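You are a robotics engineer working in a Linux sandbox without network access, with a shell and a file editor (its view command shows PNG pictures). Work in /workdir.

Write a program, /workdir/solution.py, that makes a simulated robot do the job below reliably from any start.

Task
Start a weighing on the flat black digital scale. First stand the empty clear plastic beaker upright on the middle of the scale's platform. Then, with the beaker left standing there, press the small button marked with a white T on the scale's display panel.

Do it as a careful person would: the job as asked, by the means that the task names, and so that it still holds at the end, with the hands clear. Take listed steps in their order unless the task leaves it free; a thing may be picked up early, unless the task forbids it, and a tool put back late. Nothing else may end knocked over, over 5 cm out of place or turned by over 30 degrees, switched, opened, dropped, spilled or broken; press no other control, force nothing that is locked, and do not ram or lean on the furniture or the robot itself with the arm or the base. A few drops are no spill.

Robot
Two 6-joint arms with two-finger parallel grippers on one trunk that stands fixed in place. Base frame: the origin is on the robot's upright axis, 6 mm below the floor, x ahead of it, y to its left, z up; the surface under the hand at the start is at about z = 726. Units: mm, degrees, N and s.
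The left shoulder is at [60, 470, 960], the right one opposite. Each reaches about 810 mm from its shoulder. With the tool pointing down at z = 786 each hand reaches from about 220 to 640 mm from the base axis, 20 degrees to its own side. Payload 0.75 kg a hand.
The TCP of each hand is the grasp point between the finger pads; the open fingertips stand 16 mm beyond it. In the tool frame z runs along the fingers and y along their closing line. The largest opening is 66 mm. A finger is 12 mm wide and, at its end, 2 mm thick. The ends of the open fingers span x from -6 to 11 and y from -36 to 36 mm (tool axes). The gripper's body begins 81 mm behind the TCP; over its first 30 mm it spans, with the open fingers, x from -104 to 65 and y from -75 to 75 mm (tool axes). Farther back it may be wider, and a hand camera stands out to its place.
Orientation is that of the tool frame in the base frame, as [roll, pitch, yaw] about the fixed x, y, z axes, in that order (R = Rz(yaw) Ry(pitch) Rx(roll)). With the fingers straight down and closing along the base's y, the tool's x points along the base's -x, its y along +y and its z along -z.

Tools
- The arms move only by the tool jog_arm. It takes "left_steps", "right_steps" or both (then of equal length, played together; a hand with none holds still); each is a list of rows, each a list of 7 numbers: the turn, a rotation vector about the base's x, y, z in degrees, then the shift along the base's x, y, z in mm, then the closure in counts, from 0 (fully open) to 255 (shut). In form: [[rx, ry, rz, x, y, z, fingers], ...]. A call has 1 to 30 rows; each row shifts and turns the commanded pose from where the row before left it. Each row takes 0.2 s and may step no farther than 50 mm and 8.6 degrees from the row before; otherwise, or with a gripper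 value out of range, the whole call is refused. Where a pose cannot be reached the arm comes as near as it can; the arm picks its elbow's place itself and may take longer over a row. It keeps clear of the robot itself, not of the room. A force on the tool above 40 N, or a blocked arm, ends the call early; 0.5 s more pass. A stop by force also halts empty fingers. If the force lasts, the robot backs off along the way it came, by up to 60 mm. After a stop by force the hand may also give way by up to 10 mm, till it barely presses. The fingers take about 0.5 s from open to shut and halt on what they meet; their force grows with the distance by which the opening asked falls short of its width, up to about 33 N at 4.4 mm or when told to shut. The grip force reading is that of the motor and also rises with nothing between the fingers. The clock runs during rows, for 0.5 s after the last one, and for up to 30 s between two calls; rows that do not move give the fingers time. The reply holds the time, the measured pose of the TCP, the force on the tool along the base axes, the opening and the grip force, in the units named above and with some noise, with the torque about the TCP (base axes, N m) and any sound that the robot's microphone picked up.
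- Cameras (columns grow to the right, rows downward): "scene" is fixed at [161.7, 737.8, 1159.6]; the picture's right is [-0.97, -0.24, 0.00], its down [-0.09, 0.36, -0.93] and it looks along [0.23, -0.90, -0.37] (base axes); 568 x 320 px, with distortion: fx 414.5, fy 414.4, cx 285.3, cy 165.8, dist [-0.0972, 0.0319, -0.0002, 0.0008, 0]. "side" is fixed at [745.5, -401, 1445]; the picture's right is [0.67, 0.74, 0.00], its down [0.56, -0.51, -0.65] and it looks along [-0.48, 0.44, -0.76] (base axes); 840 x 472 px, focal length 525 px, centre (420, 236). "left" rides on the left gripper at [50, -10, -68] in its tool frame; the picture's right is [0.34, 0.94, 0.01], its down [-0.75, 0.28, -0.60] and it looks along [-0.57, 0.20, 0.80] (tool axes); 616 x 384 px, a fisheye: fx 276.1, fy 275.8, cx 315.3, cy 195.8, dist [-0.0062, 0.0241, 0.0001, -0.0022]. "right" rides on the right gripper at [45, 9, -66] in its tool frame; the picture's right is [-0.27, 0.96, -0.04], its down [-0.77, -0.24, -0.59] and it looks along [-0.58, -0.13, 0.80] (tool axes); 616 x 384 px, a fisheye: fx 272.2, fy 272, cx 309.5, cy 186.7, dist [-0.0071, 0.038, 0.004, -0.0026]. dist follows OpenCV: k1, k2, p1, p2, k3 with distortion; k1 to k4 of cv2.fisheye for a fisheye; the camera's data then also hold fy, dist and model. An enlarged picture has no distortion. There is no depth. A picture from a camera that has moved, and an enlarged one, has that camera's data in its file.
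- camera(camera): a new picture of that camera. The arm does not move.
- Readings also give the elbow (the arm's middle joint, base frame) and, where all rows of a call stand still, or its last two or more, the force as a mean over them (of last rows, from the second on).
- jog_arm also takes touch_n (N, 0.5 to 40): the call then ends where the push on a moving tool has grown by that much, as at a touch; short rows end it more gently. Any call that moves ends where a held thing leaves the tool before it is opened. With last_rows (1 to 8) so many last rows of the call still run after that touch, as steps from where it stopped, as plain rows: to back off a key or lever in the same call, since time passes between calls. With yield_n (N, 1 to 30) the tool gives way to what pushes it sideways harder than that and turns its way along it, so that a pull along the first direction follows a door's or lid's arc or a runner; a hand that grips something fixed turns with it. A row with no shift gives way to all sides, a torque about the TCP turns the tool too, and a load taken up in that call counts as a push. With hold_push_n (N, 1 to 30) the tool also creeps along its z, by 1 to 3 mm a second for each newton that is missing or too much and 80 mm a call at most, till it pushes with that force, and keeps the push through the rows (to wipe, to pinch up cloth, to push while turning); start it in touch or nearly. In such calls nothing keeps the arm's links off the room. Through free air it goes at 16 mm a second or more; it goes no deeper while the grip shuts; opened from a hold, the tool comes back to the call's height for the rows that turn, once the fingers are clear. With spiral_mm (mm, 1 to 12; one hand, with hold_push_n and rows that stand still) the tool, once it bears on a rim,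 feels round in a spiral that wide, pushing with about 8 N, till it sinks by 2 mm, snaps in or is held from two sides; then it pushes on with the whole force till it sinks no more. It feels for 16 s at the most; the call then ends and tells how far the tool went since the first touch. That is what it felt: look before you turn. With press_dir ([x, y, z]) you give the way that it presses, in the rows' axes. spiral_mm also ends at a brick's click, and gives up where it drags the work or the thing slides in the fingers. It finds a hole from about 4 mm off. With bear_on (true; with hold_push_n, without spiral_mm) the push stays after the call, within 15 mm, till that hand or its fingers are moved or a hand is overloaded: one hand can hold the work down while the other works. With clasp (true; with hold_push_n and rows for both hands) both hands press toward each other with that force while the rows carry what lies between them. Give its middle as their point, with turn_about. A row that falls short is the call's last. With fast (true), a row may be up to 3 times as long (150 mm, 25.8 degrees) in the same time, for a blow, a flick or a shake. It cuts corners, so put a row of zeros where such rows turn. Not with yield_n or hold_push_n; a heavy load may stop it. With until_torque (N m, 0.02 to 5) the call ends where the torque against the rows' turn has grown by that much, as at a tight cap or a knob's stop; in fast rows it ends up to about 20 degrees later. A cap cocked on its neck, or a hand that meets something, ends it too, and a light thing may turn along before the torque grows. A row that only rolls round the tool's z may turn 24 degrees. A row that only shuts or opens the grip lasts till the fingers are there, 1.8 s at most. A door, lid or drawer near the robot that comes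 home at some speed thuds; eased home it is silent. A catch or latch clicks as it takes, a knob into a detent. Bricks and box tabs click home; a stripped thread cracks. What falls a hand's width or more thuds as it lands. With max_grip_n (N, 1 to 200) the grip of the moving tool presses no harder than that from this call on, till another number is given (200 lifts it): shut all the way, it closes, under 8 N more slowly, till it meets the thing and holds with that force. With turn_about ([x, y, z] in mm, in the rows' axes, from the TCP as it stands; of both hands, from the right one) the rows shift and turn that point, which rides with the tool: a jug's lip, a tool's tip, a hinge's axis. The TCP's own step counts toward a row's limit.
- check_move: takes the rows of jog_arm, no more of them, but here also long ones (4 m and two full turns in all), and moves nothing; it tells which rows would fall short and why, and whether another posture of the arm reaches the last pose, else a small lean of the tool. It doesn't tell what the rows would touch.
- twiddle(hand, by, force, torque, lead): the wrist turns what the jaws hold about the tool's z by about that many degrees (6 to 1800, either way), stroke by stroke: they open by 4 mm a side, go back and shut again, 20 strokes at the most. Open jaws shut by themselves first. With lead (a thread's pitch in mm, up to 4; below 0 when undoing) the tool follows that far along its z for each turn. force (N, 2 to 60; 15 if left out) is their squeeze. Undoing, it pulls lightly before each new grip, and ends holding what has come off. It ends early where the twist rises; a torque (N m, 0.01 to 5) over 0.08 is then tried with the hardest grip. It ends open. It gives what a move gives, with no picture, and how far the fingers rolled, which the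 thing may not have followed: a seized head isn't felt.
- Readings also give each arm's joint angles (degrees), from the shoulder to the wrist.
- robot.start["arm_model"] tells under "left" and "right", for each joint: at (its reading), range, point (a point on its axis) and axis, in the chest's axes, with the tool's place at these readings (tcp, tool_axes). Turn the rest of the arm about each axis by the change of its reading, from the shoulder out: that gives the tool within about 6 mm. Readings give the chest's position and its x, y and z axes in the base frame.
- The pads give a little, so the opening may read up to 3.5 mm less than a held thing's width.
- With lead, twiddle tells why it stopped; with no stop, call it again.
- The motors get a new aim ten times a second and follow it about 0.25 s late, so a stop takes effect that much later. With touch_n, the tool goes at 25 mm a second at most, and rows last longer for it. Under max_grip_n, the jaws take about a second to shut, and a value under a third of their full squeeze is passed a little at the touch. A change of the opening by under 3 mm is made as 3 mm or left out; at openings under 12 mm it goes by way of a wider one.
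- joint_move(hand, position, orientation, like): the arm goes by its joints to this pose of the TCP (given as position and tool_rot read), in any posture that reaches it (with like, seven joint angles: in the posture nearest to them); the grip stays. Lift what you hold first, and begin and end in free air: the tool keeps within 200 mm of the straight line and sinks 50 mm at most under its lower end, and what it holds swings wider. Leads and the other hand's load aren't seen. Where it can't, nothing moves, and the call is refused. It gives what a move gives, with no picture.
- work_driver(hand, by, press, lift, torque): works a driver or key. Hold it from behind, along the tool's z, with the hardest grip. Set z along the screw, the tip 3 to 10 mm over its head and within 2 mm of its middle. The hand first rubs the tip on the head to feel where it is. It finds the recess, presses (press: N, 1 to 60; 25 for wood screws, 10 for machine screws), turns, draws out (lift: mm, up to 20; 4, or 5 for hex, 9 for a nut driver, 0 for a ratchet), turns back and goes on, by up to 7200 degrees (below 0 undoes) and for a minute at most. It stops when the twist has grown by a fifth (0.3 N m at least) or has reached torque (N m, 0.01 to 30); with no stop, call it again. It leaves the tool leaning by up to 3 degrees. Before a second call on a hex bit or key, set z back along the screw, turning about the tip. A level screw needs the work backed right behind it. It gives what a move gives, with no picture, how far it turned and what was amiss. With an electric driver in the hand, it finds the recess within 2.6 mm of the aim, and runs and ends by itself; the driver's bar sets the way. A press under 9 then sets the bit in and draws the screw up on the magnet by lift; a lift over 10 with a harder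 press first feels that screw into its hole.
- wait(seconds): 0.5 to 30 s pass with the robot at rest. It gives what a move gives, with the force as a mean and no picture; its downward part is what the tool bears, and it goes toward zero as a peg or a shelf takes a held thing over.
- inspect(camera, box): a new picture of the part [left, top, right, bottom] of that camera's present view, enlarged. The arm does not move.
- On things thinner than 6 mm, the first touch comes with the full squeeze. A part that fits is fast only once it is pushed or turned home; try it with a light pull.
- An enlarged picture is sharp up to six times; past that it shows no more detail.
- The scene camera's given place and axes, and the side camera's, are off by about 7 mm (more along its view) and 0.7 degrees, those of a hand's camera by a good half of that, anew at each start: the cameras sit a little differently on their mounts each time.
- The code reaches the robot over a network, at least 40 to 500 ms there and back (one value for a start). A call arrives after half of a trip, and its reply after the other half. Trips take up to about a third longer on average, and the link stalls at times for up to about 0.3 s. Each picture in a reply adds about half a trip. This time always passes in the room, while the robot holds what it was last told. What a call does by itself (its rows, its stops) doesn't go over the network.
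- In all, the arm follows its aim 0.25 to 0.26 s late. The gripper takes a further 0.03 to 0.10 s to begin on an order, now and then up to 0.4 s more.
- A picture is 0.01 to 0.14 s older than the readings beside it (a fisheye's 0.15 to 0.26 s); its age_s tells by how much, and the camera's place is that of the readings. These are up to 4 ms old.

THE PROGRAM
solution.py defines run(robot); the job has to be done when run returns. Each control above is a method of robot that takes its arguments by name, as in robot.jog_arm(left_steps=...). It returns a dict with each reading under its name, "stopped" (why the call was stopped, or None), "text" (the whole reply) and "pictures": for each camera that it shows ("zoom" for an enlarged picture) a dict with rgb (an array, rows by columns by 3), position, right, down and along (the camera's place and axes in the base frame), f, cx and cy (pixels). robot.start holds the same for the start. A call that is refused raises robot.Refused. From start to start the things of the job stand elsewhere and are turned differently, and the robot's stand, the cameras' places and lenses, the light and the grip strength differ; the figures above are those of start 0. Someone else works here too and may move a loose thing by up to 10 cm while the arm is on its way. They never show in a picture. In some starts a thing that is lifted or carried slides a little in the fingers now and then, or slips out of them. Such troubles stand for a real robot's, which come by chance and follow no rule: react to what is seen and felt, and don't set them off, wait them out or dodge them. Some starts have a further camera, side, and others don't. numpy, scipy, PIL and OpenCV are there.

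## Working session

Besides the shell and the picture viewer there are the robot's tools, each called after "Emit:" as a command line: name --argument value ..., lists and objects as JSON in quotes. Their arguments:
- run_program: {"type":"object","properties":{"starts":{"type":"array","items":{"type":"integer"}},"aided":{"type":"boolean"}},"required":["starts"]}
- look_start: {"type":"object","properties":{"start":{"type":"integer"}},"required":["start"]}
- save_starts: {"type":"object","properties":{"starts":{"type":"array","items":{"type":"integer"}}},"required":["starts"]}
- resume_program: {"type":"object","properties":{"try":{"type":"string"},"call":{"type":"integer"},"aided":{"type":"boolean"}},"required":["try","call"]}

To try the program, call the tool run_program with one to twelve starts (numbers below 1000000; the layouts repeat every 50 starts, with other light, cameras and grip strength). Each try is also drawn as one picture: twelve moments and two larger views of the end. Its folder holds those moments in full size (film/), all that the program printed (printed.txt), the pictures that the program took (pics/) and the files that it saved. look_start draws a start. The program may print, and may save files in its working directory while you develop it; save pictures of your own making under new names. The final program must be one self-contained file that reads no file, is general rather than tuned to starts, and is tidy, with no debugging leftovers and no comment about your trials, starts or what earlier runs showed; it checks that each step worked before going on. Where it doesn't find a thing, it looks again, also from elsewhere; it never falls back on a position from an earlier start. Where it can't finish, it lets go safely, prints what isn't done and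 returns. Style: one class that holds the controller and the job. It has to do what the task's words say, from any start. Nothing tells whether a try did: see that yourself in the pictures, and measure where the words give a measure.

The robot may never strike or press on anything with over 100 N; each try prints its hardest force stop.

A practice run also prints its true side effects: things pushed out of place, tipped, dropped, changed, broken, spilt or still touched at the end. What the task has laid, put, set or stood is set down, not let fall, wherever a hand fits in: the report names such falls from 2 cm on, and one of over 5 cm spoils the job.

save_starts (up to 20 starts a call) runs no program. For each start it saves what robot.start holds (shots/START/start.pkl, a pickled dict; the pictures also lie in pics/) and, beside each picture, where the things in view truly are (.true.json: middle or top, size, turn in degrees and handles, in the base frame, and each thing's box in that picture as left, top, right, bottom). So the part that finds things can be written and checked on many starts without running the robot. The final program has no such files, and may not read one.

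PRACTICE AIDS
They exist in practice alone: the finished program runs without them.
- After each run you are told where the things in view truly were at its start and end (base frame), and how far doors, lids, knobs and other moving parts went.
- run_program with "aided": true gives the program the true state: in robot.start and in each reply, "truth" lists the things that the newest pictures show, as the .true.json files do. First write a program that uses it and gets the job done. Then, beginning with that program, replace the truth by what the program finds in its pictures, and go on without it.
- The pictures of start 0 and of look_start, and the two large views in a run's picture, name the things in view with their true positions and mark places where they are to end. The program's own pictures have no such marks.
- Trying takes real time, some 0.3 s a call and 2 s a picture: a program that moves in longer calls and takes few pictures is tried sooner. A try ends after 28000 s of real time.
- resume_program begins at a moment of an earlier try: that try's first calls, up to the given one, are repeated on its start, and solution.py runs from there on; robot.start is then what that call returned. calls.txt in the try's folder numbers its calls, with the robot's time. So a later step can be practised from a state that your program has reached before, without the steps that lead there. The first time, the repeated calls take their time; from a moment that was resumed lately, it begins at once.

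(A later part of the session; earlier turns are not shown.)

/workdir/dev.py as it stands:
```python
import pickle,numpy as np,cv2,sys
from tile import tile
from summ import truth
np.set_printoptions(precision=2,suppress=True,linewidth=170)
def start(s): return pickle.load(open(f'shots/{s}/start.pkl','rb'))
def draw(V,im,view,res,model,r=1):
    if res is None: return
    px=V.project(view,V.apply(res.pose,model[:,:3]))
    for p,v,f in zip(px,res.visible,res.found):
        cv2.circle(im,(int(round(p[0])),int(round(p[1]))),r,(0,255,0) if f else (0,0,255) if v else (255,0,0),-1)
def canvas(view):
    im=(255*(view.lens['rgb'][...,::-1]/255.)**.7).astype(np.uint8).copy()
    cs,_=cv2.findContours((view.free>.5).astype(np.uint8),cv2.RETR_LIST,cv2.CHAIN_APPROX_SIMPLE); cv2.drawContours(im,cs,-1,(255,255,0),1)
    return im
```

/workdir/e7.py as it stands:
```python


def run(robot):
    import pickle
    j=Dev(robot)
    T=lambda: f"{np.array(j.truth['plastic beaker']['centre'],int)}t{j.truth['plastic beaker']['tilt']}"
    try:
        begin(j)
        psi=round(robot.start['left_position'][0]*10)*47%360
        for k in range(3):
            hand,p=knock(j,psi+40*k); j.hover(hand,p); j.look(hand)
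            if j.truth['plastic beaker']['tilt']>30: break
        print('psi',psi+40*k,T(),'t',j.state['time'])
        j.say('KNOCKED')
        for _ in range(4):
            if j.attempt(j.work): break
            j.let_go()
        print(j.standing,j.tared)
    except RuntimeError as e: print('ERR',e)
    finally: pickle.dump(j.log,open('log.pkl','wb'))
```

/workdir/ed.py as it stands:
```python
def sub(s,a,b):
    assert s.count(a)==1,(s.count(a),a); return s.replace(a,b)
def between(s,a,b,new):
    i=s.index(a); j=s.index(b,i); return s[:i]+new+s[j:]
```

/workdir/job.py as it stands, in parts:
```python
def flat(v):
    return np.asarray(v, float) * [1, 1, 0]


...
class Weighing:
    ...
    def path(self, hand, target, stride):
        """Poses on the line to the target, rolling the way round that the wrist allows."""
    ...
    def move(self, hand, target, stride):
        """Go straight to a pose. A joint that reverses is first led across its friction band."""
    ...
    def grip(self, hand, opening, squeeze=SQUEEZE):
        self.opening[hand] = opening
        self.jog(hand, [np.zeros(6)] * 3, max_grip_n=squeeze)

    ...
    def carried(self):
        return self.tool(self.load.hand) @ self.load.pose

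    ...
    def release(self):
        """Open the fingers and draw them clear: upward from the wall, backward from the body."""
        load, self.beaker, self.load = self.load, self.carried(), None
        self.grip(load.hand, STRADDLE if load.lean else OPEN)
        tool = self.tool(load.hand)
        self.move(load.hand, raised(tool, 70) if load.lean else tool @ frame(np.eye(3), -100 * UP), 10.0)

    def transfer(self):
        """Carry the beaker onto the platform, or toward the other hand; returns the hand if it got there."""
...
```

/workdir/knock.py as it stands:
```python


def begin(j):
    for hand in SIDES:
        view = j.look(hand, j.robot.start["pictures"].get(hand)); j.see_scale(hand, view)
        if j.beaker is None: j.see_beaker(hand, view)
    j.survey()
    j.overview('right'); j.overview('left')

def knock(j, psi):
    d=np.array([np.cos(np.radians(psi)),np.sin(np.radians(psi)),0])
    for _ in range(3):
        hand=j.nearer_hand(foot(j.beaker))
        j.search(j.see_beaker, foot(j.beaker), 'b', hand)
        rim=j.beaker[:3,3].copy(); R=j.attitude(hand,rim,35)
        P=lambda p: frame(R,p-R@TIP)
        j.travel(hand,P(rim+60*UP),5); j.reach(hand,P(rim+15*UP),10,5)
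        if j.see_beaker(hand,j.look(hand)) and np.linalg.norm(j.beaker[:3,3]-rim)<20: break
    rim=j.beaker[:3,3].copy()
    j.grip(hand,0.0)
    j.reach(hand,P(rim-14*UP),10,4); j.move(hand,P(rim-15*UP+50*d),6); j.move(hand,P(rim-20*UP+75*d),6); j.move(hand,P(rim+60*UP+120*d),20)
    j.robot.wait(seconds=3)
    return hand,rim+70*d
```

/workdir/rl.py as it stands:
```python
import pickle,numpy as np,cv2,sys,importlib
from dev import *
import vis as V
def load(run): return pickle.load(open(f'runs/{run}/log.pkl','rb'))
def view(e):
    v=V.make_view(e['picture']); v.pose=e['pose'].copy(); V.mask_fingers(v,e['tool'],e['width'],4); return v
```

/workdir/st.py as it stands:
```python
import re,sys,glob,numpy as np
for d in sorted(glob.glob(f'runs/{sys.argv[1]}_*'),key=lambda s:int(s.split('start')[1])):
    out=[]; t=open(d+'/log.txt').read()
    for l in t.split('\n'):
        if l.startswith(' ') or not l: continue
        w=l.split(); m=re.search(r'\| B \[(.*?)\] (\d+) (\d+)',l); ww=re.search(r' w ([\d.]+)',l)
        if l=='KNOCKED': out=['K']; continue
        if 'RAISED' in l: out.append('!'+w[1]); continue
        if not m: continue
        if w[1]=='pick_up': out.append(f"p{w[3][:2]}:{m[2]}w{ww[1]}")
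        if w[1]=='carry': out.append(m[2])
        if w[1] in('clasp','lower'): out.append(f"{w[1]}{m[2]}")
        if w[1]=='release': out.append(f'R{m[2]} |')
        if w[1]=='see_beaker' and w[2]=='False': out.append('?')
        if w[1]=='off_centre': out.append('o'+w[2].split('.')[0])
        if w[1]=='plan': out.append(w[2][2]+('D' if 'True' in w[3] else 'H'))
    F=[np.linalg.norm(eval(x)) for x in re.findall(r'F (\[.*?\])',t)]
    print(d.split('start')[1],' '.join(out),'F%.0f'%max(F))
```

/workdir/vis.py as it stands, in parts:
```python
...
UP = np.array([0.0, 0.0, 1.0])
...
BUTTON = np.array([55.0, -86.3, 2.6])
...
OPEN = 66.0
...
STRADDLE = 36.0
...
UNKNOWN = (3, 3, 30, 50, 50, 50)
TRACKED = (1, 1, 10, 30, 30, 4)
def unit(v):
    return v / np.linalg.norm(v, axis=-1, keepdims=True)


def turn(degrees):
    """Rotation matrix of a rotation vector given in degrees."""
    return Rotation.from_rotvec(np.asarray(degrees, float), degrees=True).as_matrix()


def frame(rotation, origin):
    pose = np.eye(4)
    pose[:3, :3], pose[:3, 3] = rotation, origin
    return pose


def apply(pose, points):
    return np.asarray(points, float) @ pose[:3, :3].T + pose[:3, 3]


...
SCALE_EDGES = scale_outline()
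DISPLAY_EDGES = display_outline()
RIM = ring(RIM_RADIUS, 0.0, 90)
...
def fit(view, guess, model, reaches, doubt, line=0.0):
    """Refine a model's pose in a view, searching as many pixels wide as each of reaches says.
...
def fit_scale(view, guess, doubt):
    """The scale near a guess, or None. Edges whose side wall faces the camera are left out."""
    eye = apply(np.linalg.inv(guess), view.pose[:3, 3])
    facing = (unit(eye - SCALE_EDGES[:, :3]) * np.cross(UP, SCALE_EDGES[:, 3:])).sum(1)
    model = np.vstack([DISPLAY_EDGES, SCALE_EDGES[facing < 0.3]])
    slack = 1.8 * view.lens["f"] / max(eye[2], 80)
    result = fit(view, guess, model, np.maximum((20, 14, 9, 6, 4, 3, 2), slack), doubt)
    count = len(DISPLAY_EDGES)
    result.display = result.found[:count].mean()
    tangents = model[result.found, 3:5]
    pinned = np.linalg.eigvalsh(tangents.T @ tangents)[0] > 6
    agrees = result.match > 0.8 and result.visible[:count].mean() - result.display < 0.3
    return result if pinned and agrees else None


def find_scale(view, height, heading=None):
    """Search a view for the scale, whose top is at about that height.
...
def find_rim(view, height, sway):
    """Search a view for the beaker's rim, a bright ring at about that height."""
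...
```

```bash
cd /workdir && python st.py 016; cat > t6.py <<'E'
from rl import *
ims=[]
for r in ('016_start117','016_start104','016_start132'):
    L=[e for e in load(r) if e['tag']=='off_centre']
    ims.append(np.vstack([cv2.resize(canvas(view(L[i])),None,fx=.7,fy=.7,interpolation=cv2.INTER_AREA) for i in (0,-2)]))
cv2.imwrite('/tmp/o.png',np.hstack(ims))
E
python t6.py
```

```text
104 lH p35:2w5.7 4 2 2 2 1 R0 | rD p42:2w6.8 6 2 1 0 R0 | o9 o9 o9 o9 F29
117 lH !pick_up rD p35:1w6.4 3 1 1 2 R0 | oNone oNone oNone oNone F26
132 rD p35:2w5.1 4 1 1 2 R0 | o4 o4 o4 o4 F22
```

View /tmp/o.png

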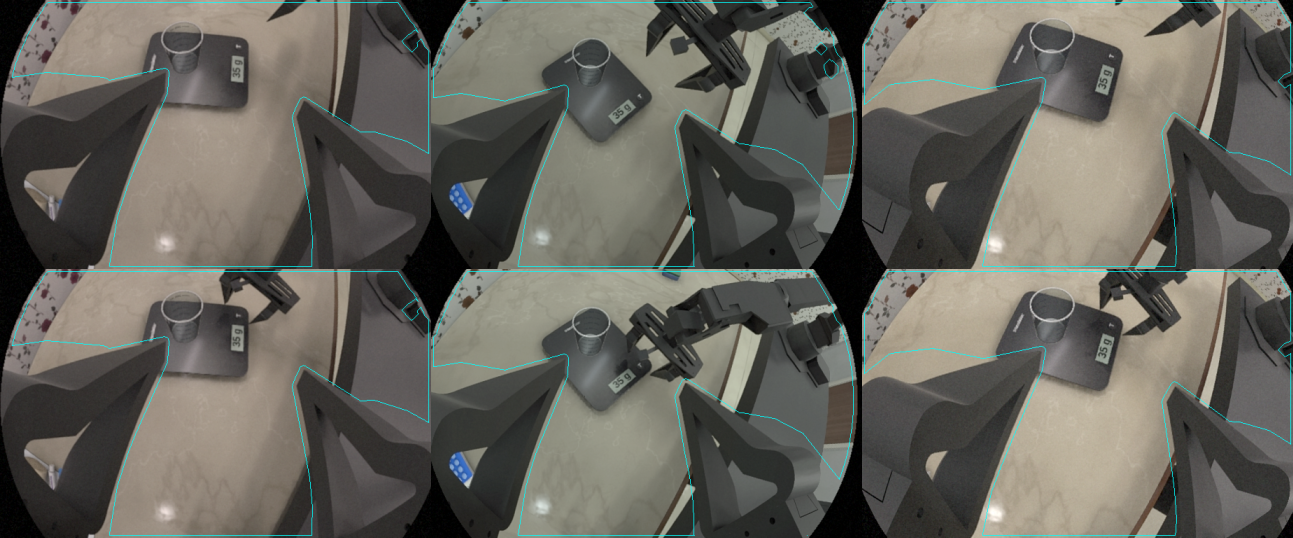

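```bash
cd /workdir && cat > t11.py <<'E'
import rl,vis,sys
from vis import *
orig=vis.fit_rim
def fr(view,guess,sway,*a):
    r=fit(view, guess, RIM, (8, 6, 4, 3, 2), (sway, sway, sway, 50, 50, 50), line=2.6)
    print('   rim',r.pose[:3,3].round(),round(r.match,2),round(r.seen,2)); return orig(view,guess,sway,*a)
vis.fit_rim=fr
for r in sys.argv[1:]:
    e=[e for e in rl.load(r) if e['tag']=='off_centre'][0]; v=rl.view(e)
    s=find_scale(v,e['scale'][2,3]); print(r,e['hand'],s and (s.pose[:3,3].round(),s.match,s.seen)); find_rim(v,e['scale'][2,3]+91,3.0)
E
python t11.py 016_start117 016_start104 016_start132
```

```text
016_start117 left None
   rim [500. -62. 830.] 0.88 0.88
016_start104 left (array([517.,   6., 740.]), np.float64(0.9177215189873418), np.float64(0.8529411764705882))
   rim [536.  -8. 827.] 1.0 1.0
016_start132 left (array([ 507., -157.,  741.]), np.float64(0.987012987012987), np.float64(0.8941176470588236))
   rim [ 528. -153.  836.] 0.99 0.99
```

```bash
cd /workdir && cat > t11.py <<'E'
import rl,vis,sys
from vis import *
orig=vis.fit; ims=[]
def f(view,guess,model,*a,**k):
    r=orig(view,guess,model,*a,**k); n=len(DISPLAY_EDGES)
    print('  ',guess[:3,3].round(),r.pose[:3,3].round(),np.degrees(np.arctan2(r.pose[1,0],r.pose[0,0])).round(),round(r.match,2),round(r.seen,2),r.found[:n].mean().round(2))
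    im=rl.canvas(view); rl.draw(vis,im,view,r,model); ims.append(cv2.resize(im[:190,170:400],None,fx=1.4,fy=1.4)); return r
vis.fit=f
e=[e for e in rl.load('016_start117') if e['tag']=='off_centre'][0]; v=rl.view(e)
find_scale(v,e['scale'][2,3]); cv2.imwrite('/tmp/o.png',np.hstack(ims))
E
python t11.py
```

```text
   [476. -67. 733.] [477. -63. 735.] -68.0 0.87 0.77 0.64
   [458. -91. 733.] [ 453. -116.  667.] 22.0 0.52 0.52 0.0
   [446. -58. 733.] [452. -37. 785.] -160.0 0.52 0.45 0.36
   [ 320. -142.  733.] [ 318. -123.  770.] 113.0 0.34 0.31 1.0
```

View /tmp/o.png

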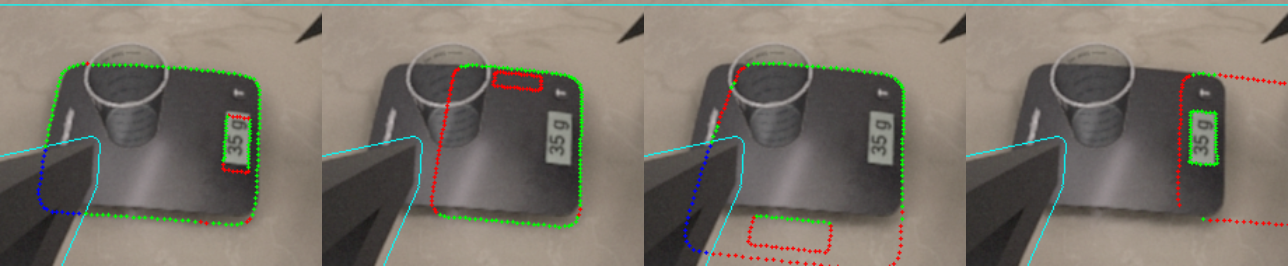

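```bash
cd /workdir && cat > t12.py <<'E'
import rl,glob,os,collections
from vis import *
from multiprocessing import Pool
cv2.setNumThreads(1)
def fs(view, guess, doubt, thr, drop):
    eye = apply(np.linalg.inv(guess), view.pose[:3, 3])
    facing = (unit(eye - SCALE_EDGES[:, :3]) * np.cross(UP, SCALE_EDGES[:, 3:])).sum(1)
    E=SCALE_EDGES.copy()
    if drop: E[facing>0,2]=-drop
    model = np.vstack([DISPLAY_EDGES, E[facing < thr]])
    slack = 1.8 * view.lens["f"] / max(eye[2], 80)
    result = fit(view, guess, model, np.maximum((20, 14, 9, 6, 4, 3, 2), slack), doubt)
    count = len(DISPLAY_EDGES)
    result.display = result.found[:count].mean()
    tangents = model[result.found, 3:5]
    pinned = np.linalg.eigvalsh(tangents.T @ tangents)[0] > 6
    agrees = result.match > 0.8 and result.visible[:count].mean() - result.display < 0.3
    return result if pinned and agrees else None
VAR=[(0.3,0),(0.15,0),(0.05,0),(0.3,18),(0.15,18)]
def one(r):
    out=[]; L=rl.load(r)[:40]
    for i,e in enumerate(L):
        sc=L[min(i+1,len(L)-1)]['scale']
        if sc is None: continue
        v=rl.view(e); h=e['tool'][2,3]-e['counter']; d=np.linalg.norm((sc[:3,3]-e['tool'][:3,3])[:2])
        kind='start' if i<2 else 'high' if h>225 and d<250 else 'carry' if e['width']<20 and d<70 else 'press' if e['width']>60 and np.linalg.norm((apply(sc,BUTTON)-e['tool'][:3,3])[:2])<30 else None
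        if not kind: continue
        g=frame(turn(np.degrees(np.arctan2(sc[1,0],sc[0,0]))*UP),sc[:3,3]+[2,-2,1])
        R=[fs(v,g,UNKNOWN if kind in('start','high') else TRACKED,*a) for a in VAR]
        out.append((kind,[(1,x.match,x.visible[:len(DISPLAY_EDGES)].mean()-x.display) if x else (0,np.nan,np.nan) for x in R]))
    return out
rs=[os.path.basename(d) for d in sorted(glob.glob('runs/009_*')+glob.glob('runs/01[0456]_*')+glob.glob('runs/008_*')) if os.path.exists(d+'/log.pkl')]
with Pool(2) as p: R=sum(p.map(one,rs),[])
np.set_printoptions(precision=3)
for k in('start','high','carry','press'):
    A=np.array([x for kk,x in R if kk==k]); print(k,len(A),A[...,0].sum(0),np.nanmean(A[...,1],0),np.nanmean(A[...,2],0))
E
time python t12.py
```

```text
start 82 [79. 80. 80. 79. 79.] [0.968 0.987 0.995 0.967 0.988] [0.029 0.01  0.001 0.014 0.006]
high 223 [213. 220. 220. 219. 219.] [0.992 0.994 0.997 0.989 0.995] [0.007 0.005 0.001 0.006 0.003]
carry 64 [62. 62. 62. 62. 62.] [0.944 0.944 0.944 0.944 0.944] [0.001 0.001 0.001 0.001 0.001]
press 197 [197. 197. 197. 197. 197.] [0.988 0.988 0.988 0.988 0.988] [0.003 0.003 0.003 0.003 0.003]
real	0m58.609s
user	1m52.038s
sys	0m0.931s
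```

```bash
cd /workdir && sed -i 's/SCALE_EDGES\[facing < 0.3\]/SCALE_EDGES[facing < 0.12]/' vis.py && cat vis.py job.py wrap.py knock.py e7.py > solution.py && python -c "import solution"
```

```text
(no output)
```

Emit:
run_program --starts '[69,85,57,60,71]' --aided true

```text
start 69: the program ran to its end; ended at 357 s after 144 calls; force stops 0; side effects: beaker is still touched; picture: runs/017_start69/film.png
truly, at the start (base frame, mm): plastic beaker middle [430.0, 196.0, 767.0], turned 144.0 degrees; kitchen scale pan top [491.0, -68.0, 738.0], turned -104.0 degrees; kitchen scale tare button middle [377.0, -96.0, 740.0], slid to -0.0 (shut 0.0, open 2.0); tablet strip middle [605.0, 305.0, 734.0], turned -105.0 degrees; plaster pack middle [595.0, 309.0, 726.0], turned -106.0 degrees; kitchen scale middle [474.0, -64.0, 729.0], turned -104.0 degrees; tube cap middle [697.0, 317.0, 731.0], turned 6.0 degrees; ointment tube middle [693.0, 356.0, 726.0], turned 6.0 degrees; antiseptic bottle middle [635.0, 489.0, 736.0], turned 0.0 degrees; crepe bandage middle [745.0, 365.0, 742.0]; sponge middle [520.0, -504.0, 735.0]; bottle cap middle [635.0, 532.0, 736.0], turned 0.0 degrees; first-aid box middle [717.0, 489.0, 757.0], turned -90.0 degrees; cut tablet strip middle [667.0, 518.0, 726.0], turned -90.0 degrees; short tablet strip middle [655.0, 547.0, 739.0], turned 90.0 degrees
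truly, at the end (base frame, mm): plastic beaker middle [330.0, 330.0, 947.0], turned -162.0 degrees; kitchen scale pan top [491.0, -68.0, 738.0], turned -104.0 degrees; kitchen scale tare button middle [377.0, -96.0, 740.0], slid to -0.0 (shut 0.0, open 2.0); sponge middle [520.0, -504.0, 735.0]; digital thermometer middle [506.0, -598.0, 725.0], turned -90.0 degrees; plaster pack middle [595.0, 309.0, 726.0], turned -106.0 degrees; tablet strip middle [605.0, 305.0, 734.0], turned -105.0 degrees; thermometer button middle [559.0, -599.0, 730.0], slid to -0.0 (shut 0.0, open 1.0); antiseptic bottle middle [635.0, 489.0, 736.0], turned 0.0 degrees; kitchen scale middle [474.0, -64.0, 729.0], turned -104.0 degrees; first-aid box lid middle [719.0, -454.0, 725.0], turned -73.0 degrees; bottle cap middle [635.0, 532.0, 736.0], turned 0.0 degrees
truly, parts that move: kitchen scale tare button slides from 0 (shut) to 2 (open) mm: -0 at the start, -0 to -0 on the way, -0 at the end; thermometer button slides from 0 (shut) to 1 (open) mm: -0 at the start, -0 to -0 on the way, -0 at the end
psi 222 [402 150 751]t86 t 50.2
Setback: the beaker was not where it had been seen
Setback: the beaker was not where it had been seen
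Setback: the beaker is nowhere to be seen
Setback: the beaker is nowhere to be seen
False False

start 85: the program ran to its end; ended at 386 s after 162 calls; force stops 0; side effects: beaker is still touched; picture: runs/017_start85/film.png
truly, at the start (base frame, mm): plastic beaker middle [439.0, 185.0, 757.0], turned -98.0 degrees; kitchen scale pan top [475.0, -81.0, 729.0], turned -106.0 degrees; kitchen scale tare button middle [360.0, -105.0, 730.0], slid to -0.0 (shut 0.0, open 2.0); kitchen scale middle [458.0, -76.0, 720.0], turned -106.0 degrees; tablet strip middle [581.0, 293.0, 724.0], turned -124.0 degrees; plaster pack middle [573.0, 300.0, 716.0], turned -124.0 degrees; tube cap middle [671.0, 296.0, 722.0], turned 8.0 degrees; ointment tube middle [666.0, 335.0, 717.0], turned 8.0 degrees; antiseptic bottle middle [603.0, 467.0, 726.0], turned 2.0 degrees; crepe bandage middle [717.0, 347.0, 732.0]
truly, at the end (base frame, mm): plastic beaker middle [396.0, 378.0, 957.0], turned -113.0 degrees; kitchen scale pan top [475.0, -81.0, 729.0], turned -106.0 degrees; kitchen scale tare button middle [360.0, -105.0, 730.0], slid to -0.0 (shut 0.0, open 2.0); sponge middle [493.0, -535.0, 725.0]; first-aid box lid middle [715.0, -494.0, 715.0], turned -69.0 degrees; tablet strip middle [581.0, 293.0, 724.0], turned -124.0 degrees; plaster pack middle [573.0, 300.0, 716.0], turned -124.0 degrees; antiseptic bottle middle [603.0, 467.0, 726.0], turned 2.0 degrees; kitchen scale middle [458.0, -76.0, 720.0], turned -106.0 degrees; thermometer button middle [568.0, -623.0, 721.0], slid to -0.0 (shut 0.0, open 1.0); bottle cap middle [601.0, 510.0, 726.0], turned 2.0 degrees; digital thermometer middle [515.0, -625.0, 716.0], turned -88.0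 degrees; short tablet strip middle [621.0, 525.0, 730.0], turned 92.0 degrees; cut tablet strip middle [634.0, 497.0, 716.0], turned -88.0 degrees; tablet strip middle [567.0, 581.0, 713.0], turned 6.0 degrees; medicine spoon middle [656.0, 416.0, 717.0], turned -86.0 degrees
truly, parts that move: kitchen scale tare button slides from 0 (shut) to 2 (open) mm: -0 at the start, -0 to -0 on the way, -0 at the end; thermometer button slides from 0 (shut) to 1 (open) mm: -0 at the start, -0 to -0 on the way, -0 at the end
psi 60 [427 200 742]t86 t 54.4
Setback: the beaker was not where it had been seen
Setback: the lying beaker does not show under the hand
Setback: the beaker is nowhere to be seen
Setback: the beaker is nowhere to be seen
False False

start 57: the program ran to its end; ended at 237 s after 120 calls; force stops 0; side effects: beaker is still touched; picture: runs/017_start57/film.png
truly, at the start (base frame, mm): plastic beaker middle [383.0, 80.0, 761.0], turned -93.0 degrees; kitchen scale pan top [469.0, -107.0, 733.0], turned -88.0 degrees; kitchen scale tare button middle [367.0, -165.0, 734.0], slid to -0.0 (shut 0.0, open 2.0); sponge middle [461.0, -466.0, 729.0]; kitchen scale middle [451.0, -108.0, 724.0], turned -88.0 degrees; plaster pack middle [566.0, 285.0, 720.0], turned -77.0 degrees; tablet strip middle [577.0, 287.0, 728.0], turned -76.0 degrees; tube cap middle [660.0, 280.0, 726.0], turned 8.0 degrees
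truly, at the end (base frame, mm): plastic beaker middle [332.0, 15.0, 924.0], turned 54.0 degrees; kitchen scale pan top [469.0, -107.0, 733.0], turned -88.0 degrees; kitchen scale tare button middle [367.0, -165.0, 734.0], slid to -0.0 (shut 0.0, open 2.0); kitchen scale middle [451.0, -108.0, 724.0], turned -88.0 degrees; sponge middle [461.0, -466.0, 729.0]; digital thermometer middle [498.0, -640.0, 720.0], turned -88.0 degrees; thermometer button middle [551.0, -639.0, 725.0], slid to -0.0 (shut 0.0, open 1.0); plaster pack middle [566.0, 285.0, 720.0], turned -77.0 degrees; tablet strip middle [577.0, 287.0, 728.0], turned -76.0 degrees; first-aid box lid middle [702.0, -490.0, 719.0], turned -51.0 degrees
truly, parts that move: kitchen scale tare button slides from 0 (shut) to 2 (open) mm: -0 at the start, -0 to -0 on the way, -0 at the end; thermometer button slides from 0 (shut) to 1 (open) mm: -0 at the start, -0 to -0 on the way, -0 at the end
psi 360 [435 118 746]t86 t 65.2
Setback: the beaker was not where it had been seen
Setback: the beaker was not where it had been seen
Setback: the beaker was not where it had been seen
Setback: the beaker was not where it had been seen
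False False

start 60: the program ran to its end; ended at 202 s after 106 calls; force stops 0; side effects: none; picture: runs/017_start60/film.png
truly, at the start (base frame, mm): plastic beaker middle [403.0, 24.0, 764.0], turned 110.0 degrees; kitchen scale pan top [483.0, -108.0, 736.0], turned -81.0 degrees; kitchen scale tare button middle [388.0, -178.0, 737.0], slid to -0.0 (shut 0.0, open 2.0); kitchen scale middle [465.0, -110.0, 727.0], turned -81.0 degrees; sponge middle [467.0, -522.0, 732.0]; plaster pack middle [571.0, 298.0, 724.0], turned -76.0 degrees; first-aid box lid middle [712.0, -491.0, 723.0], turned -88.0 degrees; tablet strip middle [582.0, 300.0, 732.0], turned -76.0 degrees
truly, at the end (base frame, mm): plastic beaker middle [484.0, -112.0, 782.0], turned -110.0 degrees; kitchen scale pan top [483.0, -108.0, 736.0], turned -81.0 degrees; kitchen scale tare button middle [388.0, -178.0, 737.0], slid to -0.0 (shut 0.0, open 2.0); sponge middle [467.0, -522.0, 732.0]; kitchen scale middle [465.0, -110.0, 727.0], turned -81.0 degrees; digital thermometer middle [522.0, -642.0, 723.0], turned -87.0 degrees; thermometer button middle [575.0, -639.0, 728.0], slid to -0.0 (shut 0.0, open 1.0); plaster pack middle [571.0, 298.0, 724.0], turned -76.0 degrees; tablet strip middle [582.0, 300.0, 732.0], turned -76.0 degrees; first-aid box lid middle [712.0, -491.0, 723.0], turned -88.0 degrees
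truly, parts that move: kitchen scale tare button slides from 0 (shut) to 2 (open) mm: -0 at the start, -0 to 2 on the way, -0 at the end; thermometer button slides from 0 (shut) to 1 (open) mm: -0 at the start, -0 to -0 on the way, -0 at the end
psi 136 [364  68 749]t86 t 50.1
Setback: the beaker was not where it had been seen
True True

start 71: the program ran to its end; ended at 238 s after 131 calls; force stops 0; side effects: none; picture: runs/017_start71/film.png
truly, at the start (base frame, mm): plastic beaker middle [391.0, 111.0, 770.0], turned 117.0 degrees; kitchen scale pan top [464.0, -105.0, 741.0], turned -84.0 degrees; kitchen scale tare button middle [366.0, -171.0, 743.0], slid to -0.0 (shut 0.0, open 2.0); kitchen scale middle [446.0, -107.0, 732.0], turned -84.0 degrees; sponge middle [515.0, -526.0, 738.0]; tablet strip middle [571.0, 279.0, 737.0], turned -124.0 degrees; plaster pack middle [563.0, 286.0, 729.0], turned -124.0 degrees; tube cap middle [629.0, 306.0, 734.0], turned 13.0 degrees; ointment tube middle [620.0, 345.0, 729.0], turned 13.0 degrees; digital thermometer middle [552.0, -625.0, 728.0], turned -83.0 degrees; first-aid box lid middle [748.0, -461.0, 728.0], turned -26.0 degrees; crepe bandage middle [670.0, 361.0, 745.0]
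truly, at the end (base frame, mm): plastic beaker middle [466.0, -103.0, 788.0], turned -27.0 degrees; kitchen scale pan top [464.0, -105.0, 741.0], turned -84.0 degrees; kitchen scale tare button middle [366.0, -171.0, 743.0], slid to -0.0 (shut 0.0, open 2.0); sponge middle [515.0, -526.0, 738.0]; kitchen scale middle [446.0, -107.0, 732.0], turned -84.0 degrees; digital thermometer middle [552.0, -625.0, 728.0], turned -83.0 degrees; tablet strip middle [571.0, 279.0, 737.0], turned -124.0 degrees; thermometer button middle [604.0, -619.0, 733.0], slid to -0.0 (shut 0.0, open 1.0); plaster pack middle [563.0, 286.0, 729.0], turned -124.0 degrees
truly, parts that move: kitchen scale tare button slides from 0 (shut) to 2 (open) mm: -0 at the start, -0 to 2 on the way, -0 at the end; thermometer button slides from 0 (shut) to 1 (open) mm: -0 at the start, -0 to -0 on the way, -0 at the end
psi 53 [489 158 754]t86 t 65.4
Setback: the beaker was not where it had been seen
True True
```

```bash
cd /workdir && python st.py 017
```

```text
57 K rD !pick_up clasp86 lower81 R86 | clasp86 lower8 R0 | rD ? !pick_up rD ? !pick_up rD ? !pick_up F25
60 K rD !pick_up clasp86 lower13 R0 | rD p35:3w7.6 3 2 4 0 R0 | o5 o5 o6 o5 F32
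69 K lH !pick_up clasp87 lower11 R1 | rD ? ? ? ? ? !pick_up ? ? ? ? ? ? ? ? ? ? ? ? ? ? ? ? !search !stand_up ? ? ? ? ? ? ? ? ? ? ? ? ? ? ? ? !search !stand_up F26
71 K lH ? ? ? !pick_up clasp87 lower2 R0 | rD p35:0w5.8 1 1 3 0 1 R0 | o0 o0 o1 o1 F31
85 K lH !pick_up !clasp !stand_up clasp87 lower30 R2 | rD ? ? ? ? ? ? ? ? ? ? ? ? ? ? ? ? !search !pick_up rD ? ? ? ? ? ? ? ? ? ? ? ? ? ? ? ? !search !pick_up F23
```

```bash
cd /workdir && for n in 85 69 57 60 71; do echo == $n; sed 's/ P \[.*//; s/  */ /g' runs/017_start$n/log.txt | awk '/ clasp None/{a=1} a{print} / release/{a=0}' | awk '{if ($1==".") {last=$0; n++} else {if (n) print n, last; n=0; if ($2!="grip") print}}' | cut -c1-190; done; sed 's/ P \[.*//; s/  */ /g' runs/017_start71/log.txt | awk '/KNOCKED/{a=1} a&&/see_beaker|look/&&n++<11' | cut -c1-150
```

```text
== 85
133.6 clasp None [421.9 199.3 733.6] 77 0.09 foot [411.9 154.5 729.3] tilt [-82.3 19.5] inhand [ 37. -1.4 -30.1] w 58.3 9.2 | B [430, 199, 741] 87 705
5  . l [341.4 77. 755.1] [-0.2 -0.2 -0.2 -0.6 -1.4 0.3] F [-6.5, 5.9, 7.0] [116.1 18.8 38.8] | B [353, 68, 765] 30 708
148.0 lower foot [341.5 81.4 711.9] tilt [8.1 2.3] inhand [ 37. -1.4 -30.1] w 59.5 8.5 | B [353, 68, 765] 30 708
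1  . l [327.3 138.1 831.4] [-0.1 0.3 -0.2 0.1 -0.7 -0.4] F [7.8, -9.1, -8.9] [90.8 20.7 60.2] | B [338, 125, 795] 2 748
152.3 release | B [338, 125, 795] 2 748
== 69
93.8 clasp None [398.6 132.3 752.1] 207 0.09 foot [438.9 154. 747.6] tilt [ 39.1 -75.3] inhand [ 37.2 -0.8 -29.5] w 58.9 9.3 | B [403, 149, 751] 87 704
4  . l [343.1 74.1 770.7] [-0.3 0.4 0.4 2. -0.4 0.7] F [-6.2, 7.2, 6.9] [109.1 18. 45.9] | B [352, 82, 775] 11 722
103.5 lower foot [342.6 78.5 727.3] tilt [8.3 2.3] inhand [ 37.2 -0.8 -29.5] w 58.0 7.8 | B [352, 82, 775] 11 722
1  . l [331.1 134.8 847.3] [-0.2 0.4 0.1 2.5 -2.3 0.6] F [8.6, -8.9, -8.4] [84.2 20.8 67.6] | B [339, 131, 817] 1 770
107.5 release | B [339, 131, 817] 1 770
== 57
112.8 clasp None [435.8 119.2 746.1] 27 0.10 foot [397.2 98.9 742.1] tilt [-39.3 74.9] inhand [-48.9 0.6 -0.5] w 59.8 10.4 | B [436, 117, 746] 86 696
5  . l [341.6 42.5 756. ] [ 0.2 0.5 0. -0.8 2.1 -0.4] F [0.2, -1.2, 4.7] [ 6. 57.7 144.9] | B [342, 46, 756] 81 704
122.3 lower foot [343.5 0.9 747.6] tilt [-84.1 -5.2] inhand [-48.9 0.6 -0.5] w 57.6 8.3 | B [342, 46, 756] 81 704
1  . l [347.2 38.3 853.7] [-0.1 -0. 0.3 4.6 -3.8 -1.9] F [-1.2, 1.4, -7.7] [ 5.4 70.9 146.4] | B [341, 57, 746] 86 696
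126.3 release | B [341, 57, 746] 86 696
154.5 clasp None [352.7 59.6 749. ] 95 0.10 foot [358.2 13.9 744.7] tilt [-84. -8.1] inhand [ 38.7 -0.2 -28.1] w 60.2 9.9 | B [345, 56, 745] 86 695
5  . l [343. 31.7 769.9] [-0.7 0.6 0.1 0.6 -0.9 0.8] F [-8.2, 8.4, 7.2] [93.4 24.3 65.1] | B [334, 33, 775] 8 722
167.7 lower foot [342. 32.8 726.2] tilt [7.5 2.4] inhand [ 38.7 -0.2 -28.1] w 56.3 11.0 | B [334, 33, 775] 8 722
1  . l [334.8 92.5 845.9] [-0.2 0.5 0.2 2.4 -2.9 0.3] F [9.6, -10.7, -8.9] [79.4 28.4 76.2] | B [328, 79, 811] 0 765
171.9 release | B [328, 79, 811] 0 765
== 60
101.4 clasp None [376.5 76.2 749. ] 141 0.03 foot [410.2 48.6 747.5] tilt [-55.5 -68.4] inhand [ 38.5 -0.3 -28.3] w 59.4 8.1 | B [365, 71, 749] 86 706
4  . l [344. 18.9 767.7] [-0.2 -0.1 0.3 2. -0.5 3. ] F [-6.8, 10.6, 6.6] [78.9 21.2 80.8] | B [342, 16, 769] 13 715
114.0 lower foot [343.1 26.7 725.2] tilt [11.9 2. ] inhand [ 38.5 -0.3 -28.3] w 59.4 8.6 | B [342, 16, 769] 13 715
1  . l [331.5 80.9 842.8] [-0.1 0.6 -0. -0.1 -1.3 -0.8] F [8.8, -11.2, -8.7] [68.9 25.7 87.8] | B [338, 30, 764] 0 718
118.2 release | B [338, 30, 764] 0 718
== 71
139.7 clasp None [489.2 157.3 755.7] 58 0.08 foot [465. 119.6 752.2] tilt [-72.2 45.8] inhand [ 37.6 -1.4 -28.3] w 60.6 8.7 | B [491, 156, 754] 87 707
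5  . l [342.5 36.5 774.4] [-0.1 -0. 0.1 0.2 0.5 2.1] F [-9.3, 10.9, 9.7] [87.1 18. 70.6] | B [345, 36, 770] 2 723
154.8 lower foot [342.5 41.4 730.6] tilt [9.5 2.2] inhand [ 37.6 -1.4 -28.3] w 60.6 9.0 | B [345, 36, 770] 2 723
1  . l [331.5 96.1 847.3] [-0. 0.2 0. 2. -4.1 -3.1] F [8.9, -12.0, -9.8] [69.5 22.5 85.1] | B [344, 37, 770] 0 723
160.0 release | B [344, 37, 770] 0 723
 look 10 left 1.00
 look 11 left 1.00
 look 12 left 1.00
75.0 see_beaker False [455.6 100.8 770.3] 268 1.00 | B [489, 158, 754] 86 705
 look 13 left 1.00
80.1 see_beaker False [455.6 100.8 770.3] 268 1.00 | B [489, 158, 754] 86 705
 look 14 right 1.00
89.3 see_beaker False [455.6 100.8 770.3] 268 1.00 | B [489, 158, 754] 86 705
 look 15 left 1.00
99.1 see_beaker True [490.4 158.3 753.1] 55 0.08 | B [489, 158, 754] 86 705
 look 16 left 1.00
```

```bash
cd /workdir && python - <<'E'
from ed import *
s=open('job.py').read()
s=between(s,'    def release(self):','    def transfer(','''    def release(self):
        """Open the fingers and draw them clear: up from the wall, or square off the body, as the rim is too wide."""
        load, self.beaker, self.load = self.load, self.carried(), None
        self.grip(load.hand, STRADDLE if load.lean else OPEN)
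        tool, axis = self.tool(load.hand), self.beaker[:3, 2]
        way = UP if load.lean else unit(np.cross(axis, np.cross(axis, tool[:3, 2])))
        self.move(load.hand, frame(tool[:3, :3], tool[:3, 3] + 70 * (flat(way) + max(way[2], 0.1) * UP)), 12.0)

''')
open('job.py','w').write(s)
E
cat vis.py job.py wrap.py knock.py e7.py > solution.py && python -c "import solution"
```

```text
(no output)
```

Emit:
run_program --starts '[69,85,57,58,76,82,73]' --aided true

```text
start 69: the program ran to its end; ended at 221 s after 122 calls; force stops 0; side effects: none; picture: runs/018_start69/film.png
truly, at the start (base frame, mm): plastic beaker middle [430.0, 196.0, 767.0], turned 144.0 degrees; kitchen scale pan top [491.0, -68.0, 738.0], turned -104.0 degrees; kitchen scale tare button middle [377.0, -96.0, 740.0], slid to -0.0 (shut 0.0, open 2.0); tablet strip middle [605.0, 305.0, 734.0], turned -105.0 degrees; plaster pack middle [595.0, 309.0, 726.0], turned -106.0 degrees; kitchen scale middle [474.0, -64.0, 729.0], turned -104.0 degrees; tube cap middle [697.0, 317.0, 731.0], turned 6.0 degrees; ointment tube middle [693.0, 356.0, 726.0], turned 6.0 degrees; antiseptic bottle middle [635.0, 489.0, 736.0], turned 0.0 degrees; crepe bandage middle [745.0, 365.0, 742.0]; sponge middle [520.0, -504.0, 735.0]; bottle cap middle [635.0, 532.0, 736.0], turned 0.0 degrees; first-aid box middle [717.0, 489.0, 757.0], turned -90.0 degrees; cut tablet strip middle [667.0, 518.0, 726.0], turned -90.0 degrees; short tablet strip middle [655.0, 547.0, 739.0], turned 90.0 degrees
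truly, at the end (base frame, mm): plastic beaker middle [493.0, -69.0, 785.0], turned 61.0 degrees; kitchen scale pan top [491.0, -68.0, 738.0], turned -104.0 degrees; kitchen scale tare button middle [377.0, -96.0, 740.0], slid to -0.0 (shut 0.0, open 2.0); sponge middle [520.0, -504.0, 735.0]; kitchen scale middle [474.0, -64.0, 729.0], turned -104.0 degrees; digital thermometer middle [506.0, -598.0, 725.0], turned -90.0 degrees; thermometer button middle [559.0, -599.0, 730.0], slid to -0.0 (shut 0.0, open 1.0); tablet strip middle [605.0, 305.0, 734.0], turned -105.0 degrees; plaster pack middle [595.0, 309.0, 726.0], turned -106.0 degrees; first-aid box lid middle [719.0, -454.0, 725.0], turned -73.0 degrees
truly, parts that move: kitchen scale tare button slides from 0 (shut) to 2 (open) mm: -0 at the start, -0 to 2 on the way, -0 at the end; thermometer button slides from 0 (shut) to 1 (open) mm: -0 at the start, -0 to -0 on the way, -0 at the end
psi 222 [454 114 751]t86 t 49.4
Setback: the beaker was not where it had been seen
Setback: the lying beaker does not show under the hand
True True

start 85: the program ran to its end; ended at 128 s after 56 calls; force stops 0; side effects: beaker tipped; picture: runs/018_start85/film.png
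truly, at the start (base frame, mm): plastic beaker middle [439.0, 185.0, 757.0], turned -98.0 degrees; kitchen scale pan top [475.0, -81.0, 729.0], turned -106.0 degrees; kitchen scale tare button middle [360.0, -105.0, 730.0], slid to -0.0 (shut 0.0, open 2.0); kitchen scale middle [458.0, -76.0, 720.0], turned -106.0 degrees; tablet strip middle [581.0, 293.0, 724.0], turned -124.0 degrees; plaster pack middle [573.0, 300.0, 716.0], turned -124.0 degrees; tube cap middle [671.0, 296.0, 722.0], turned 8.0 degrees; ointment tube middle [666.0, 335.0, 717.0], turned 8.0 degrees; antiseptic bottle middle [603.0, 467.0, 726.0], turned 2.0 degrees; crepe bandage middle [717.0, 347.0, 732.0]
truly, at the end (base frame, mm): plastic beaker middle [470.0, 236.0, 742.0], turned -43.0 degrees; kitchen scale pan top [475.0, -81.0, 729.0], turned -106.0 degrees; kitchen scale tare button middle [360.0, -105.0, 730.0], slid to -0.0 (shut 0.0, open 2.0); tablet strip middle [581.0, 293.0, 724.0], turned -124.0 degrees; plaster pack middle [573.0, 300.0, 716.0], turned -124.0 degrees; tube cap middle [671.0, 296.0, 722.0], turned 8.0 degrees; ointment tube middle [666.0, 335.0, 717.0], turned 8.0 degrees; antiseptic bottle middle [603.0, 467.0, 726.0], turned 2.0 degrees; crepe bandage middle [717.0, 347.0, 732.0]; bottle cap middle [601.0, 510.0, 726.0], turned 2.0 degrees; sponge middle [493.0, -535.0, 725.0]; cut tablet strip middle [634.0, 497.0, 716.0], turned -88.0 degrees; first-aid box middle [685.0, 469.0, 748.0], turned -88.0 degrees; short tablet strip middle [621.0, 525.0, 730.0], turned 92.0 degrees; kitchen scale middle [458.0, -76.0, 720.0], turned -106.0 degrees; antiseptic bottle middle [714.0, 504.0, 729.0], turned -87.0 degrees
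truly, parts that move: kitchen scale tare button slides from 0 (shut) to 2 (open) mm: -0 at the start, -0 to -0 on the way, -0 at the end; thermometer button slides from 0 (shut) to 1 (open) mm: -0 at the start, -0 to -0 on the way, -0 at the end
psi 60 [470 236 742]t86 t 45.1
Setback: the beaker was not where it had been seen
Setback: the lying beaker does not show under the hand
Setback: the lying beaker does not show under the hand
Setback: the lying beaker does not show under the hand
False False

start 57: the program ran to its end; ended at 285 s after 173 calls; force stops 0; side effects: none; picture: runs/018_start57/film.png
truly, at the start (base frame, mm): plastic beaker middle [383.0, 80.0, 761.0], turned -93.0 degrees; kitchen scale pan top [469.0, -107.0, 733.0], turned -88.0 degrees; kitchen scale tare button middle [367.0, -165.0, 734.0], slid to -0.0 (shut 0.0, open 2.0); sponge middle [461.0, -466.0, 729.0]; kitchen scale middle [451.0, -108.0, 724.0], turned -88.0 degrees; plaster pack middle [566.0, 285.0, 720.0], turned -77.0 degrees; tablet strip middle [577.0, 287.0, 728.0], turned -76.0 degrees; tube cap middle [660.0, 280.0, 726.0], turned 8.0 degrees
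truly, at the end (base frame, mm): plastic beaker middle [470.0, -109.0, 779.0], turned -170.0 degrees; kitchen scale pan top [469.0, -107.0, 733.0], turned -88.0 degrees; kitchen scale tare button middle [367.0, -165.0, 734.0], slid to -0.0 (shut 0.0, open 2.0); sponge middle [461.0, -466.0, 729.0]; kitchen scale middle [451.0, -107.0, 724.0], turned -88.0 degrees; digital thermometer middle [498.0, -640.0, 720.0], turned -88.0 degrees; thermometer button middle [551.0, -639.0, 725.0], slid to -0.0 (shut 0.0, open 1.0); plaster pack middle [566.0, 285.0, 720.0], turned -77.0 degrees; tablet strip middle [577.0, 287.0, 728.0], turned -76.0 degrees; first-aid box lid middle [702.0, -490.0, 719.0], turned -51.0 degrees
truly, parts that move: kitchen scale tare button slides from 0 (shut) to 2 (open) mm: -0 at the start, -0 to 2 on the way, -0 at the end; thermometer button slides from 0 (shut) to 1 (open) mm: -0 at the start, -0 to -0 on the way, -0 at the end
psi 360 [448  59 746]t86 t 67.7
Setback: the beaker was not where it had been seen
Setback: the display has not gone to zero
True True

start 58: the program ran to its end; ended at 85 s after 44 calls; force stops 1, the hardest at 40 N; side effects: none; picture: runs/018_start58/film.png
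truly, at the start (base frame, mm): plastic beaker middle [379.0, 36.0, 757.0], turned 104.0 degrees; kitchen scale pan top [448.0, -133.0, 729.0], turned -97.0 degrees; kitchen scale tare button middle [338.0, -174.0, 730.0], slid to -0.0 (shut 0.0, open 2.0); kitchen scale middle [430.0, -131.0, 720.0], turned -97.0 degrees; sponge middle [432.0, -452.0, 725.0]; plaster pack middle [576.0, 298.0, 716.0], turned -100.0 degrees; tablet strip middle [586.0, 295.0, 724.0], turned -99.0 degrees
truly, at the end (base frame, mm): plastic beaker middle [492.0, -21.0, 757.0], turned 97.0 degrees; kitchen scale pan top [448.0, -135.0, 729.0], turned -98.0 degrees; kitchen scale tare button middle [337.0, -175.0, 730.0], slid to -0.0 (shut 0.0, open 2.0); kitchen scale middle [430.0, -132.0, 720.0], turned -98.0 degrees; sponge middle [432.0, -452.0, 725.0]; tube cap middle [683.0, 238.0, 722.0], turned 1.0 degrees; first-aid box lid middle [637.0, -533.0, 715.0], turned -59.0 degrees; digital thermometer middle [422.0, -659.0, 715.0], turned -95.0 degrees; thermometer button middle [474.0, -664.0, 721.0], slid to -0.0 (shut 0.0, open 1.0); tablet strip middle [586.0, 295.0, 724.0], turned -99.0 degrees; plaster pack middle [576.0, 298.0, 716.0], turned -100.0 degrees; ointment tube middle [682.0, 277.0, 716.0], turned 1.0 degrees
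truly, parts that move: kitchen scale tare button slides from 0 (shut) to 2 (open) mm: -0 at the start, -0 to -0 on the way, -0 at the end; thermometer button slides from 0 (shut) to 1 (open) mm: -0 at the start, -0 to -0 on the way, -0 at the end
ERR stopped in row 7 (left hand): the force on the tool passed its limit at 40 N (the readings are from after the stop); the commanded pose is now the measured one

start 76: the program ran to its end; ended at 267 s after 127 calls; force stops 0; side effects: none; picture: runs/018_start76/film.png
truly, at the start (base frame, mm): plastic beaker middle [446.0, -18.0, 769.0], turned 72.0 degrees; kitchen scale pan top [454.0, -174.0, 741.0], turned -108.0 degrees; kitchen scale tare button middle [338.0, -195.0, 742.0], slid to -0.0 (shut 0.0, open 2.0); kitchen scale middle [437.0, -169.0, 732.0], turned -108.0 degrees; sponge middle [399.0, -609.0, 737.0]; plaster pack middle [607.0, 250.0, 728.0], turned -106.0 degrees; tablet strip middle [617.0, 247.0, 736.0], turned -106.0 degrees
truly, at the end (base frame, mm): plastic beaker middle [455.0, -172.0, 787.0], turned -39.0 degrees; kitchen scale pan top [454.0, -174.0, 741.0], turned -108.0 degrees; kitchen scale tare button middle [338.0, -195.0, 742.0], slid to -0.0 (shut 0.0, open 2.0); kitchen scale middle [437.0, -169.0, 732.0], turned -108.0 degrees; plaster pack middle [607.0, 250.0, 728.0], turned -106.0 degrees; tablet strip middle [617.0, 247.0, 736.0], turned -106.0 degrees; tablet strip middle [637.0, 482.0, 725.0], turned -1.0 degrees; tape spool middle [699.0, 499.0, 736.0], turned -95.0 degrees; first-aid box middle [740.0, 356.0, 760.0], turned -95.0 degrees; ointment tube middle [705.0, 225.0, 729.0], turned 1.0 degrees
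truly, parts that move: kitchen scale tare button slides from 0 (shut) to 2 (open) mm: -0 at the start, -0 to 2 on the way, -0 at the end
psi 162 [385   1 754]t86 t 98.2
Setback: the beaker was not where it had been seen
True True

start 82: the program ran to its end; ended at 346 s after 178 calls; force stops 0; side effects: none; picture: runs/018_start82/film.png
truly, at the start (base frame, mm): plastic beaker middle [475.0, -25.0, 774.0], turned 84.0 degrees; kitchen scale pan top [524.0, -158.0, 746.0], turned -79.0 degrees; kitchen scale tare button middle [433.0, -232.0, 747.0], slid to -0.0 (shut 0.0, open 2.0); sponge middle [480.0, -548.0, 742.0]; kitchen scale middle [507.0, -162.0, 737.0], turned -79.0 degrees; plaster pack middle [655.0, 244.0, 734.0], turned -73.0 degrees; tablet strip middle [666.0, 247.0, 742.0], turned -72.0 degrees
truly, at the end (base frame, mm): plastic beaker middle [343.0, 24.0, 774.0], turned 8.0 degrees; kitchen scale pan top [524.0, -158.0, 746.0], turned -79.0 degrees; kitchen scale tare button middle [433.0, -232.0, 747.0], slid to -0.0 (shut 0.0, open 2.0); kitchen scale middle [507.0, -162.0, 737.0], turned -79.0 degrees; tablet strip middle [666.0, 247.0, 742.0], turned -72.0 degrees; antiseptic bottle middle [694.0, 381.0, 744.0], turned -2.0 degrees; plaster pack middle [655.0, 244.0, 734.0], turned -73.0 degrees; bottle cap middle [696.0, 424.0, 744.0], turned -2.0 degrees; tablet strip middle [668.0, 498.0, 731.0], turned 1.0 degrees; short tablet strip middle [717.0, 437.0, 747.0], turned 87.0 degrees; cut tablet strip middle [728.0, 408.0, 734.0], turned -92.0 degrees
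truly, parts that move: kitchen scale tare button slides from 0 (shut) to 2 (open) mm: -0 at the start, -0 to -0 on the way, -0 at the end; thermometer button slides from 0 (shut) to 1 (open) mm: -0 at the start, -0 to -0 on the way, -0 at the end; left bench drawer slides from 0 (shut) to 330 (open) mm: 0 at the start, 0 to 0 on the way, 0 at the end
psi 244 [336 396 759]t86 t 52.8
Setback: the beaker was not where it had been seen
Setback: the scale does not show under the beaker
Setback: the scale does not show under the beaker
Setback: the scale does not show under the beaker
False False

start 73: the program ran to its end; ended at 300 s after 159 calls; force stops 0; side effects: none; picture: runs/018_start73/film.png
truly, at the start (base frame, mm): plastic beaker middle [465.0, 91.0, 776.0], turned -63.0 degrees; kitchen scale pan top [519.0, -84.0, 748.0], turned -102.0 degrees; kitchen scale tare button middle [406.0, -117.0, 749.0], slid to -0.0 (shut 0.0, open 2.0); kitchen scale middle [502.0, -80.0, 739.0], turned -102.0 degrees; sponge middle [504.0, -413.0, 744.0]; plaster pack middle [624.0, 324.0, 735.0], turned -53.0 degrees; tablet strip middle [633.0, 330.0, 743.0], turned -52.0 degrees; tube cap middle [707.0, 310.0, 741.0], turned 8.0 degrees; ointment tube middle [702.0, 349.0, 735.0], turned 8.0 degrees
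truly, at the end (base frame, mm): plastic beaker middle [522.0, -82.0, 794.0], turned 151.0 degrees; kitchen scale pan top [519.0, -84.0, 748.0], turned -102.0 degrees; kitchen scale tare button middle [406.0, -117.0, 749.0], slid to -0.0 (shut 0.0, open 2.0); sponge middle [504.0, -413.0, 744.0]; kitchen scale middle [502.0, -80.0, 739.0], turned -102.0 degrees; digital thermometer middle [555.0, -612.0, 734.0], turned -88.0 degrees; thermometer button middle [608.0, -610.0, 740.0], slid to -0.0 (shut 0.0, open 1.0); plaster pack middle [624.0, 324.0, 735.0], turned -53.0 degrees
truly, parts that move: kitchen scale tare button slides from 0 (shut) to 2 (open) mm: -0 at the start, -0 to 2 on the way, -0 at the end; thermometer button slides from 0 (shut) to 1 (open) mm: -0 at the start, -0 to -0 on the way, -0 at the end
psi 378 [538  99 761]t86 t 76.8
Setback: the beaker was not where it had been seen
True True
```

```bash
cd /workdir && python st.py 018
```

```text
57 K rD !pick_up clasp86 lower87 R86 | clasp87 lower12 R0 | rD p35:2w6.1 3 4 1 0 R0 | o3 o3 o3 !press_tare o3 o3 o3 o3 F30
58  F30
69 K lH !pick_up !clasp !stand_up clasp86 lower10 R0 | rD p35:2w5.6 2 1 0 0 R0 | o0 o0 o0 o0 F30
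73 K lH ? !pick_up clasp87 lower88 R86 | clasp87 lower10 R0 | rD p35:2w7.0 2 0 1 1 R0 | o2 o2 o2 o1 F29
76 K rD !pick_up clasp87 lower10 R0 | rD p35:1w6.0 2 7 3 2 R0 | o2 o2 o2 oNone F31
82 K rD ? ? ? ? ? ? ? ? ? ? ? ? ? !pick_up clasp87 lower15 R0 | rD p35:0w5.8 2 10 13 1 0 0 0 R0 | rD p35:2w6.7 2 10 5 0 0 3 3 R0 | rD p35:2w7.0 4 0 6 1 1 1 3 3 R0 | F29
85 K lH ? ? ? !pick_up !clasp !stand_up !clasp !stand_up !clasp !stand_up F23
```

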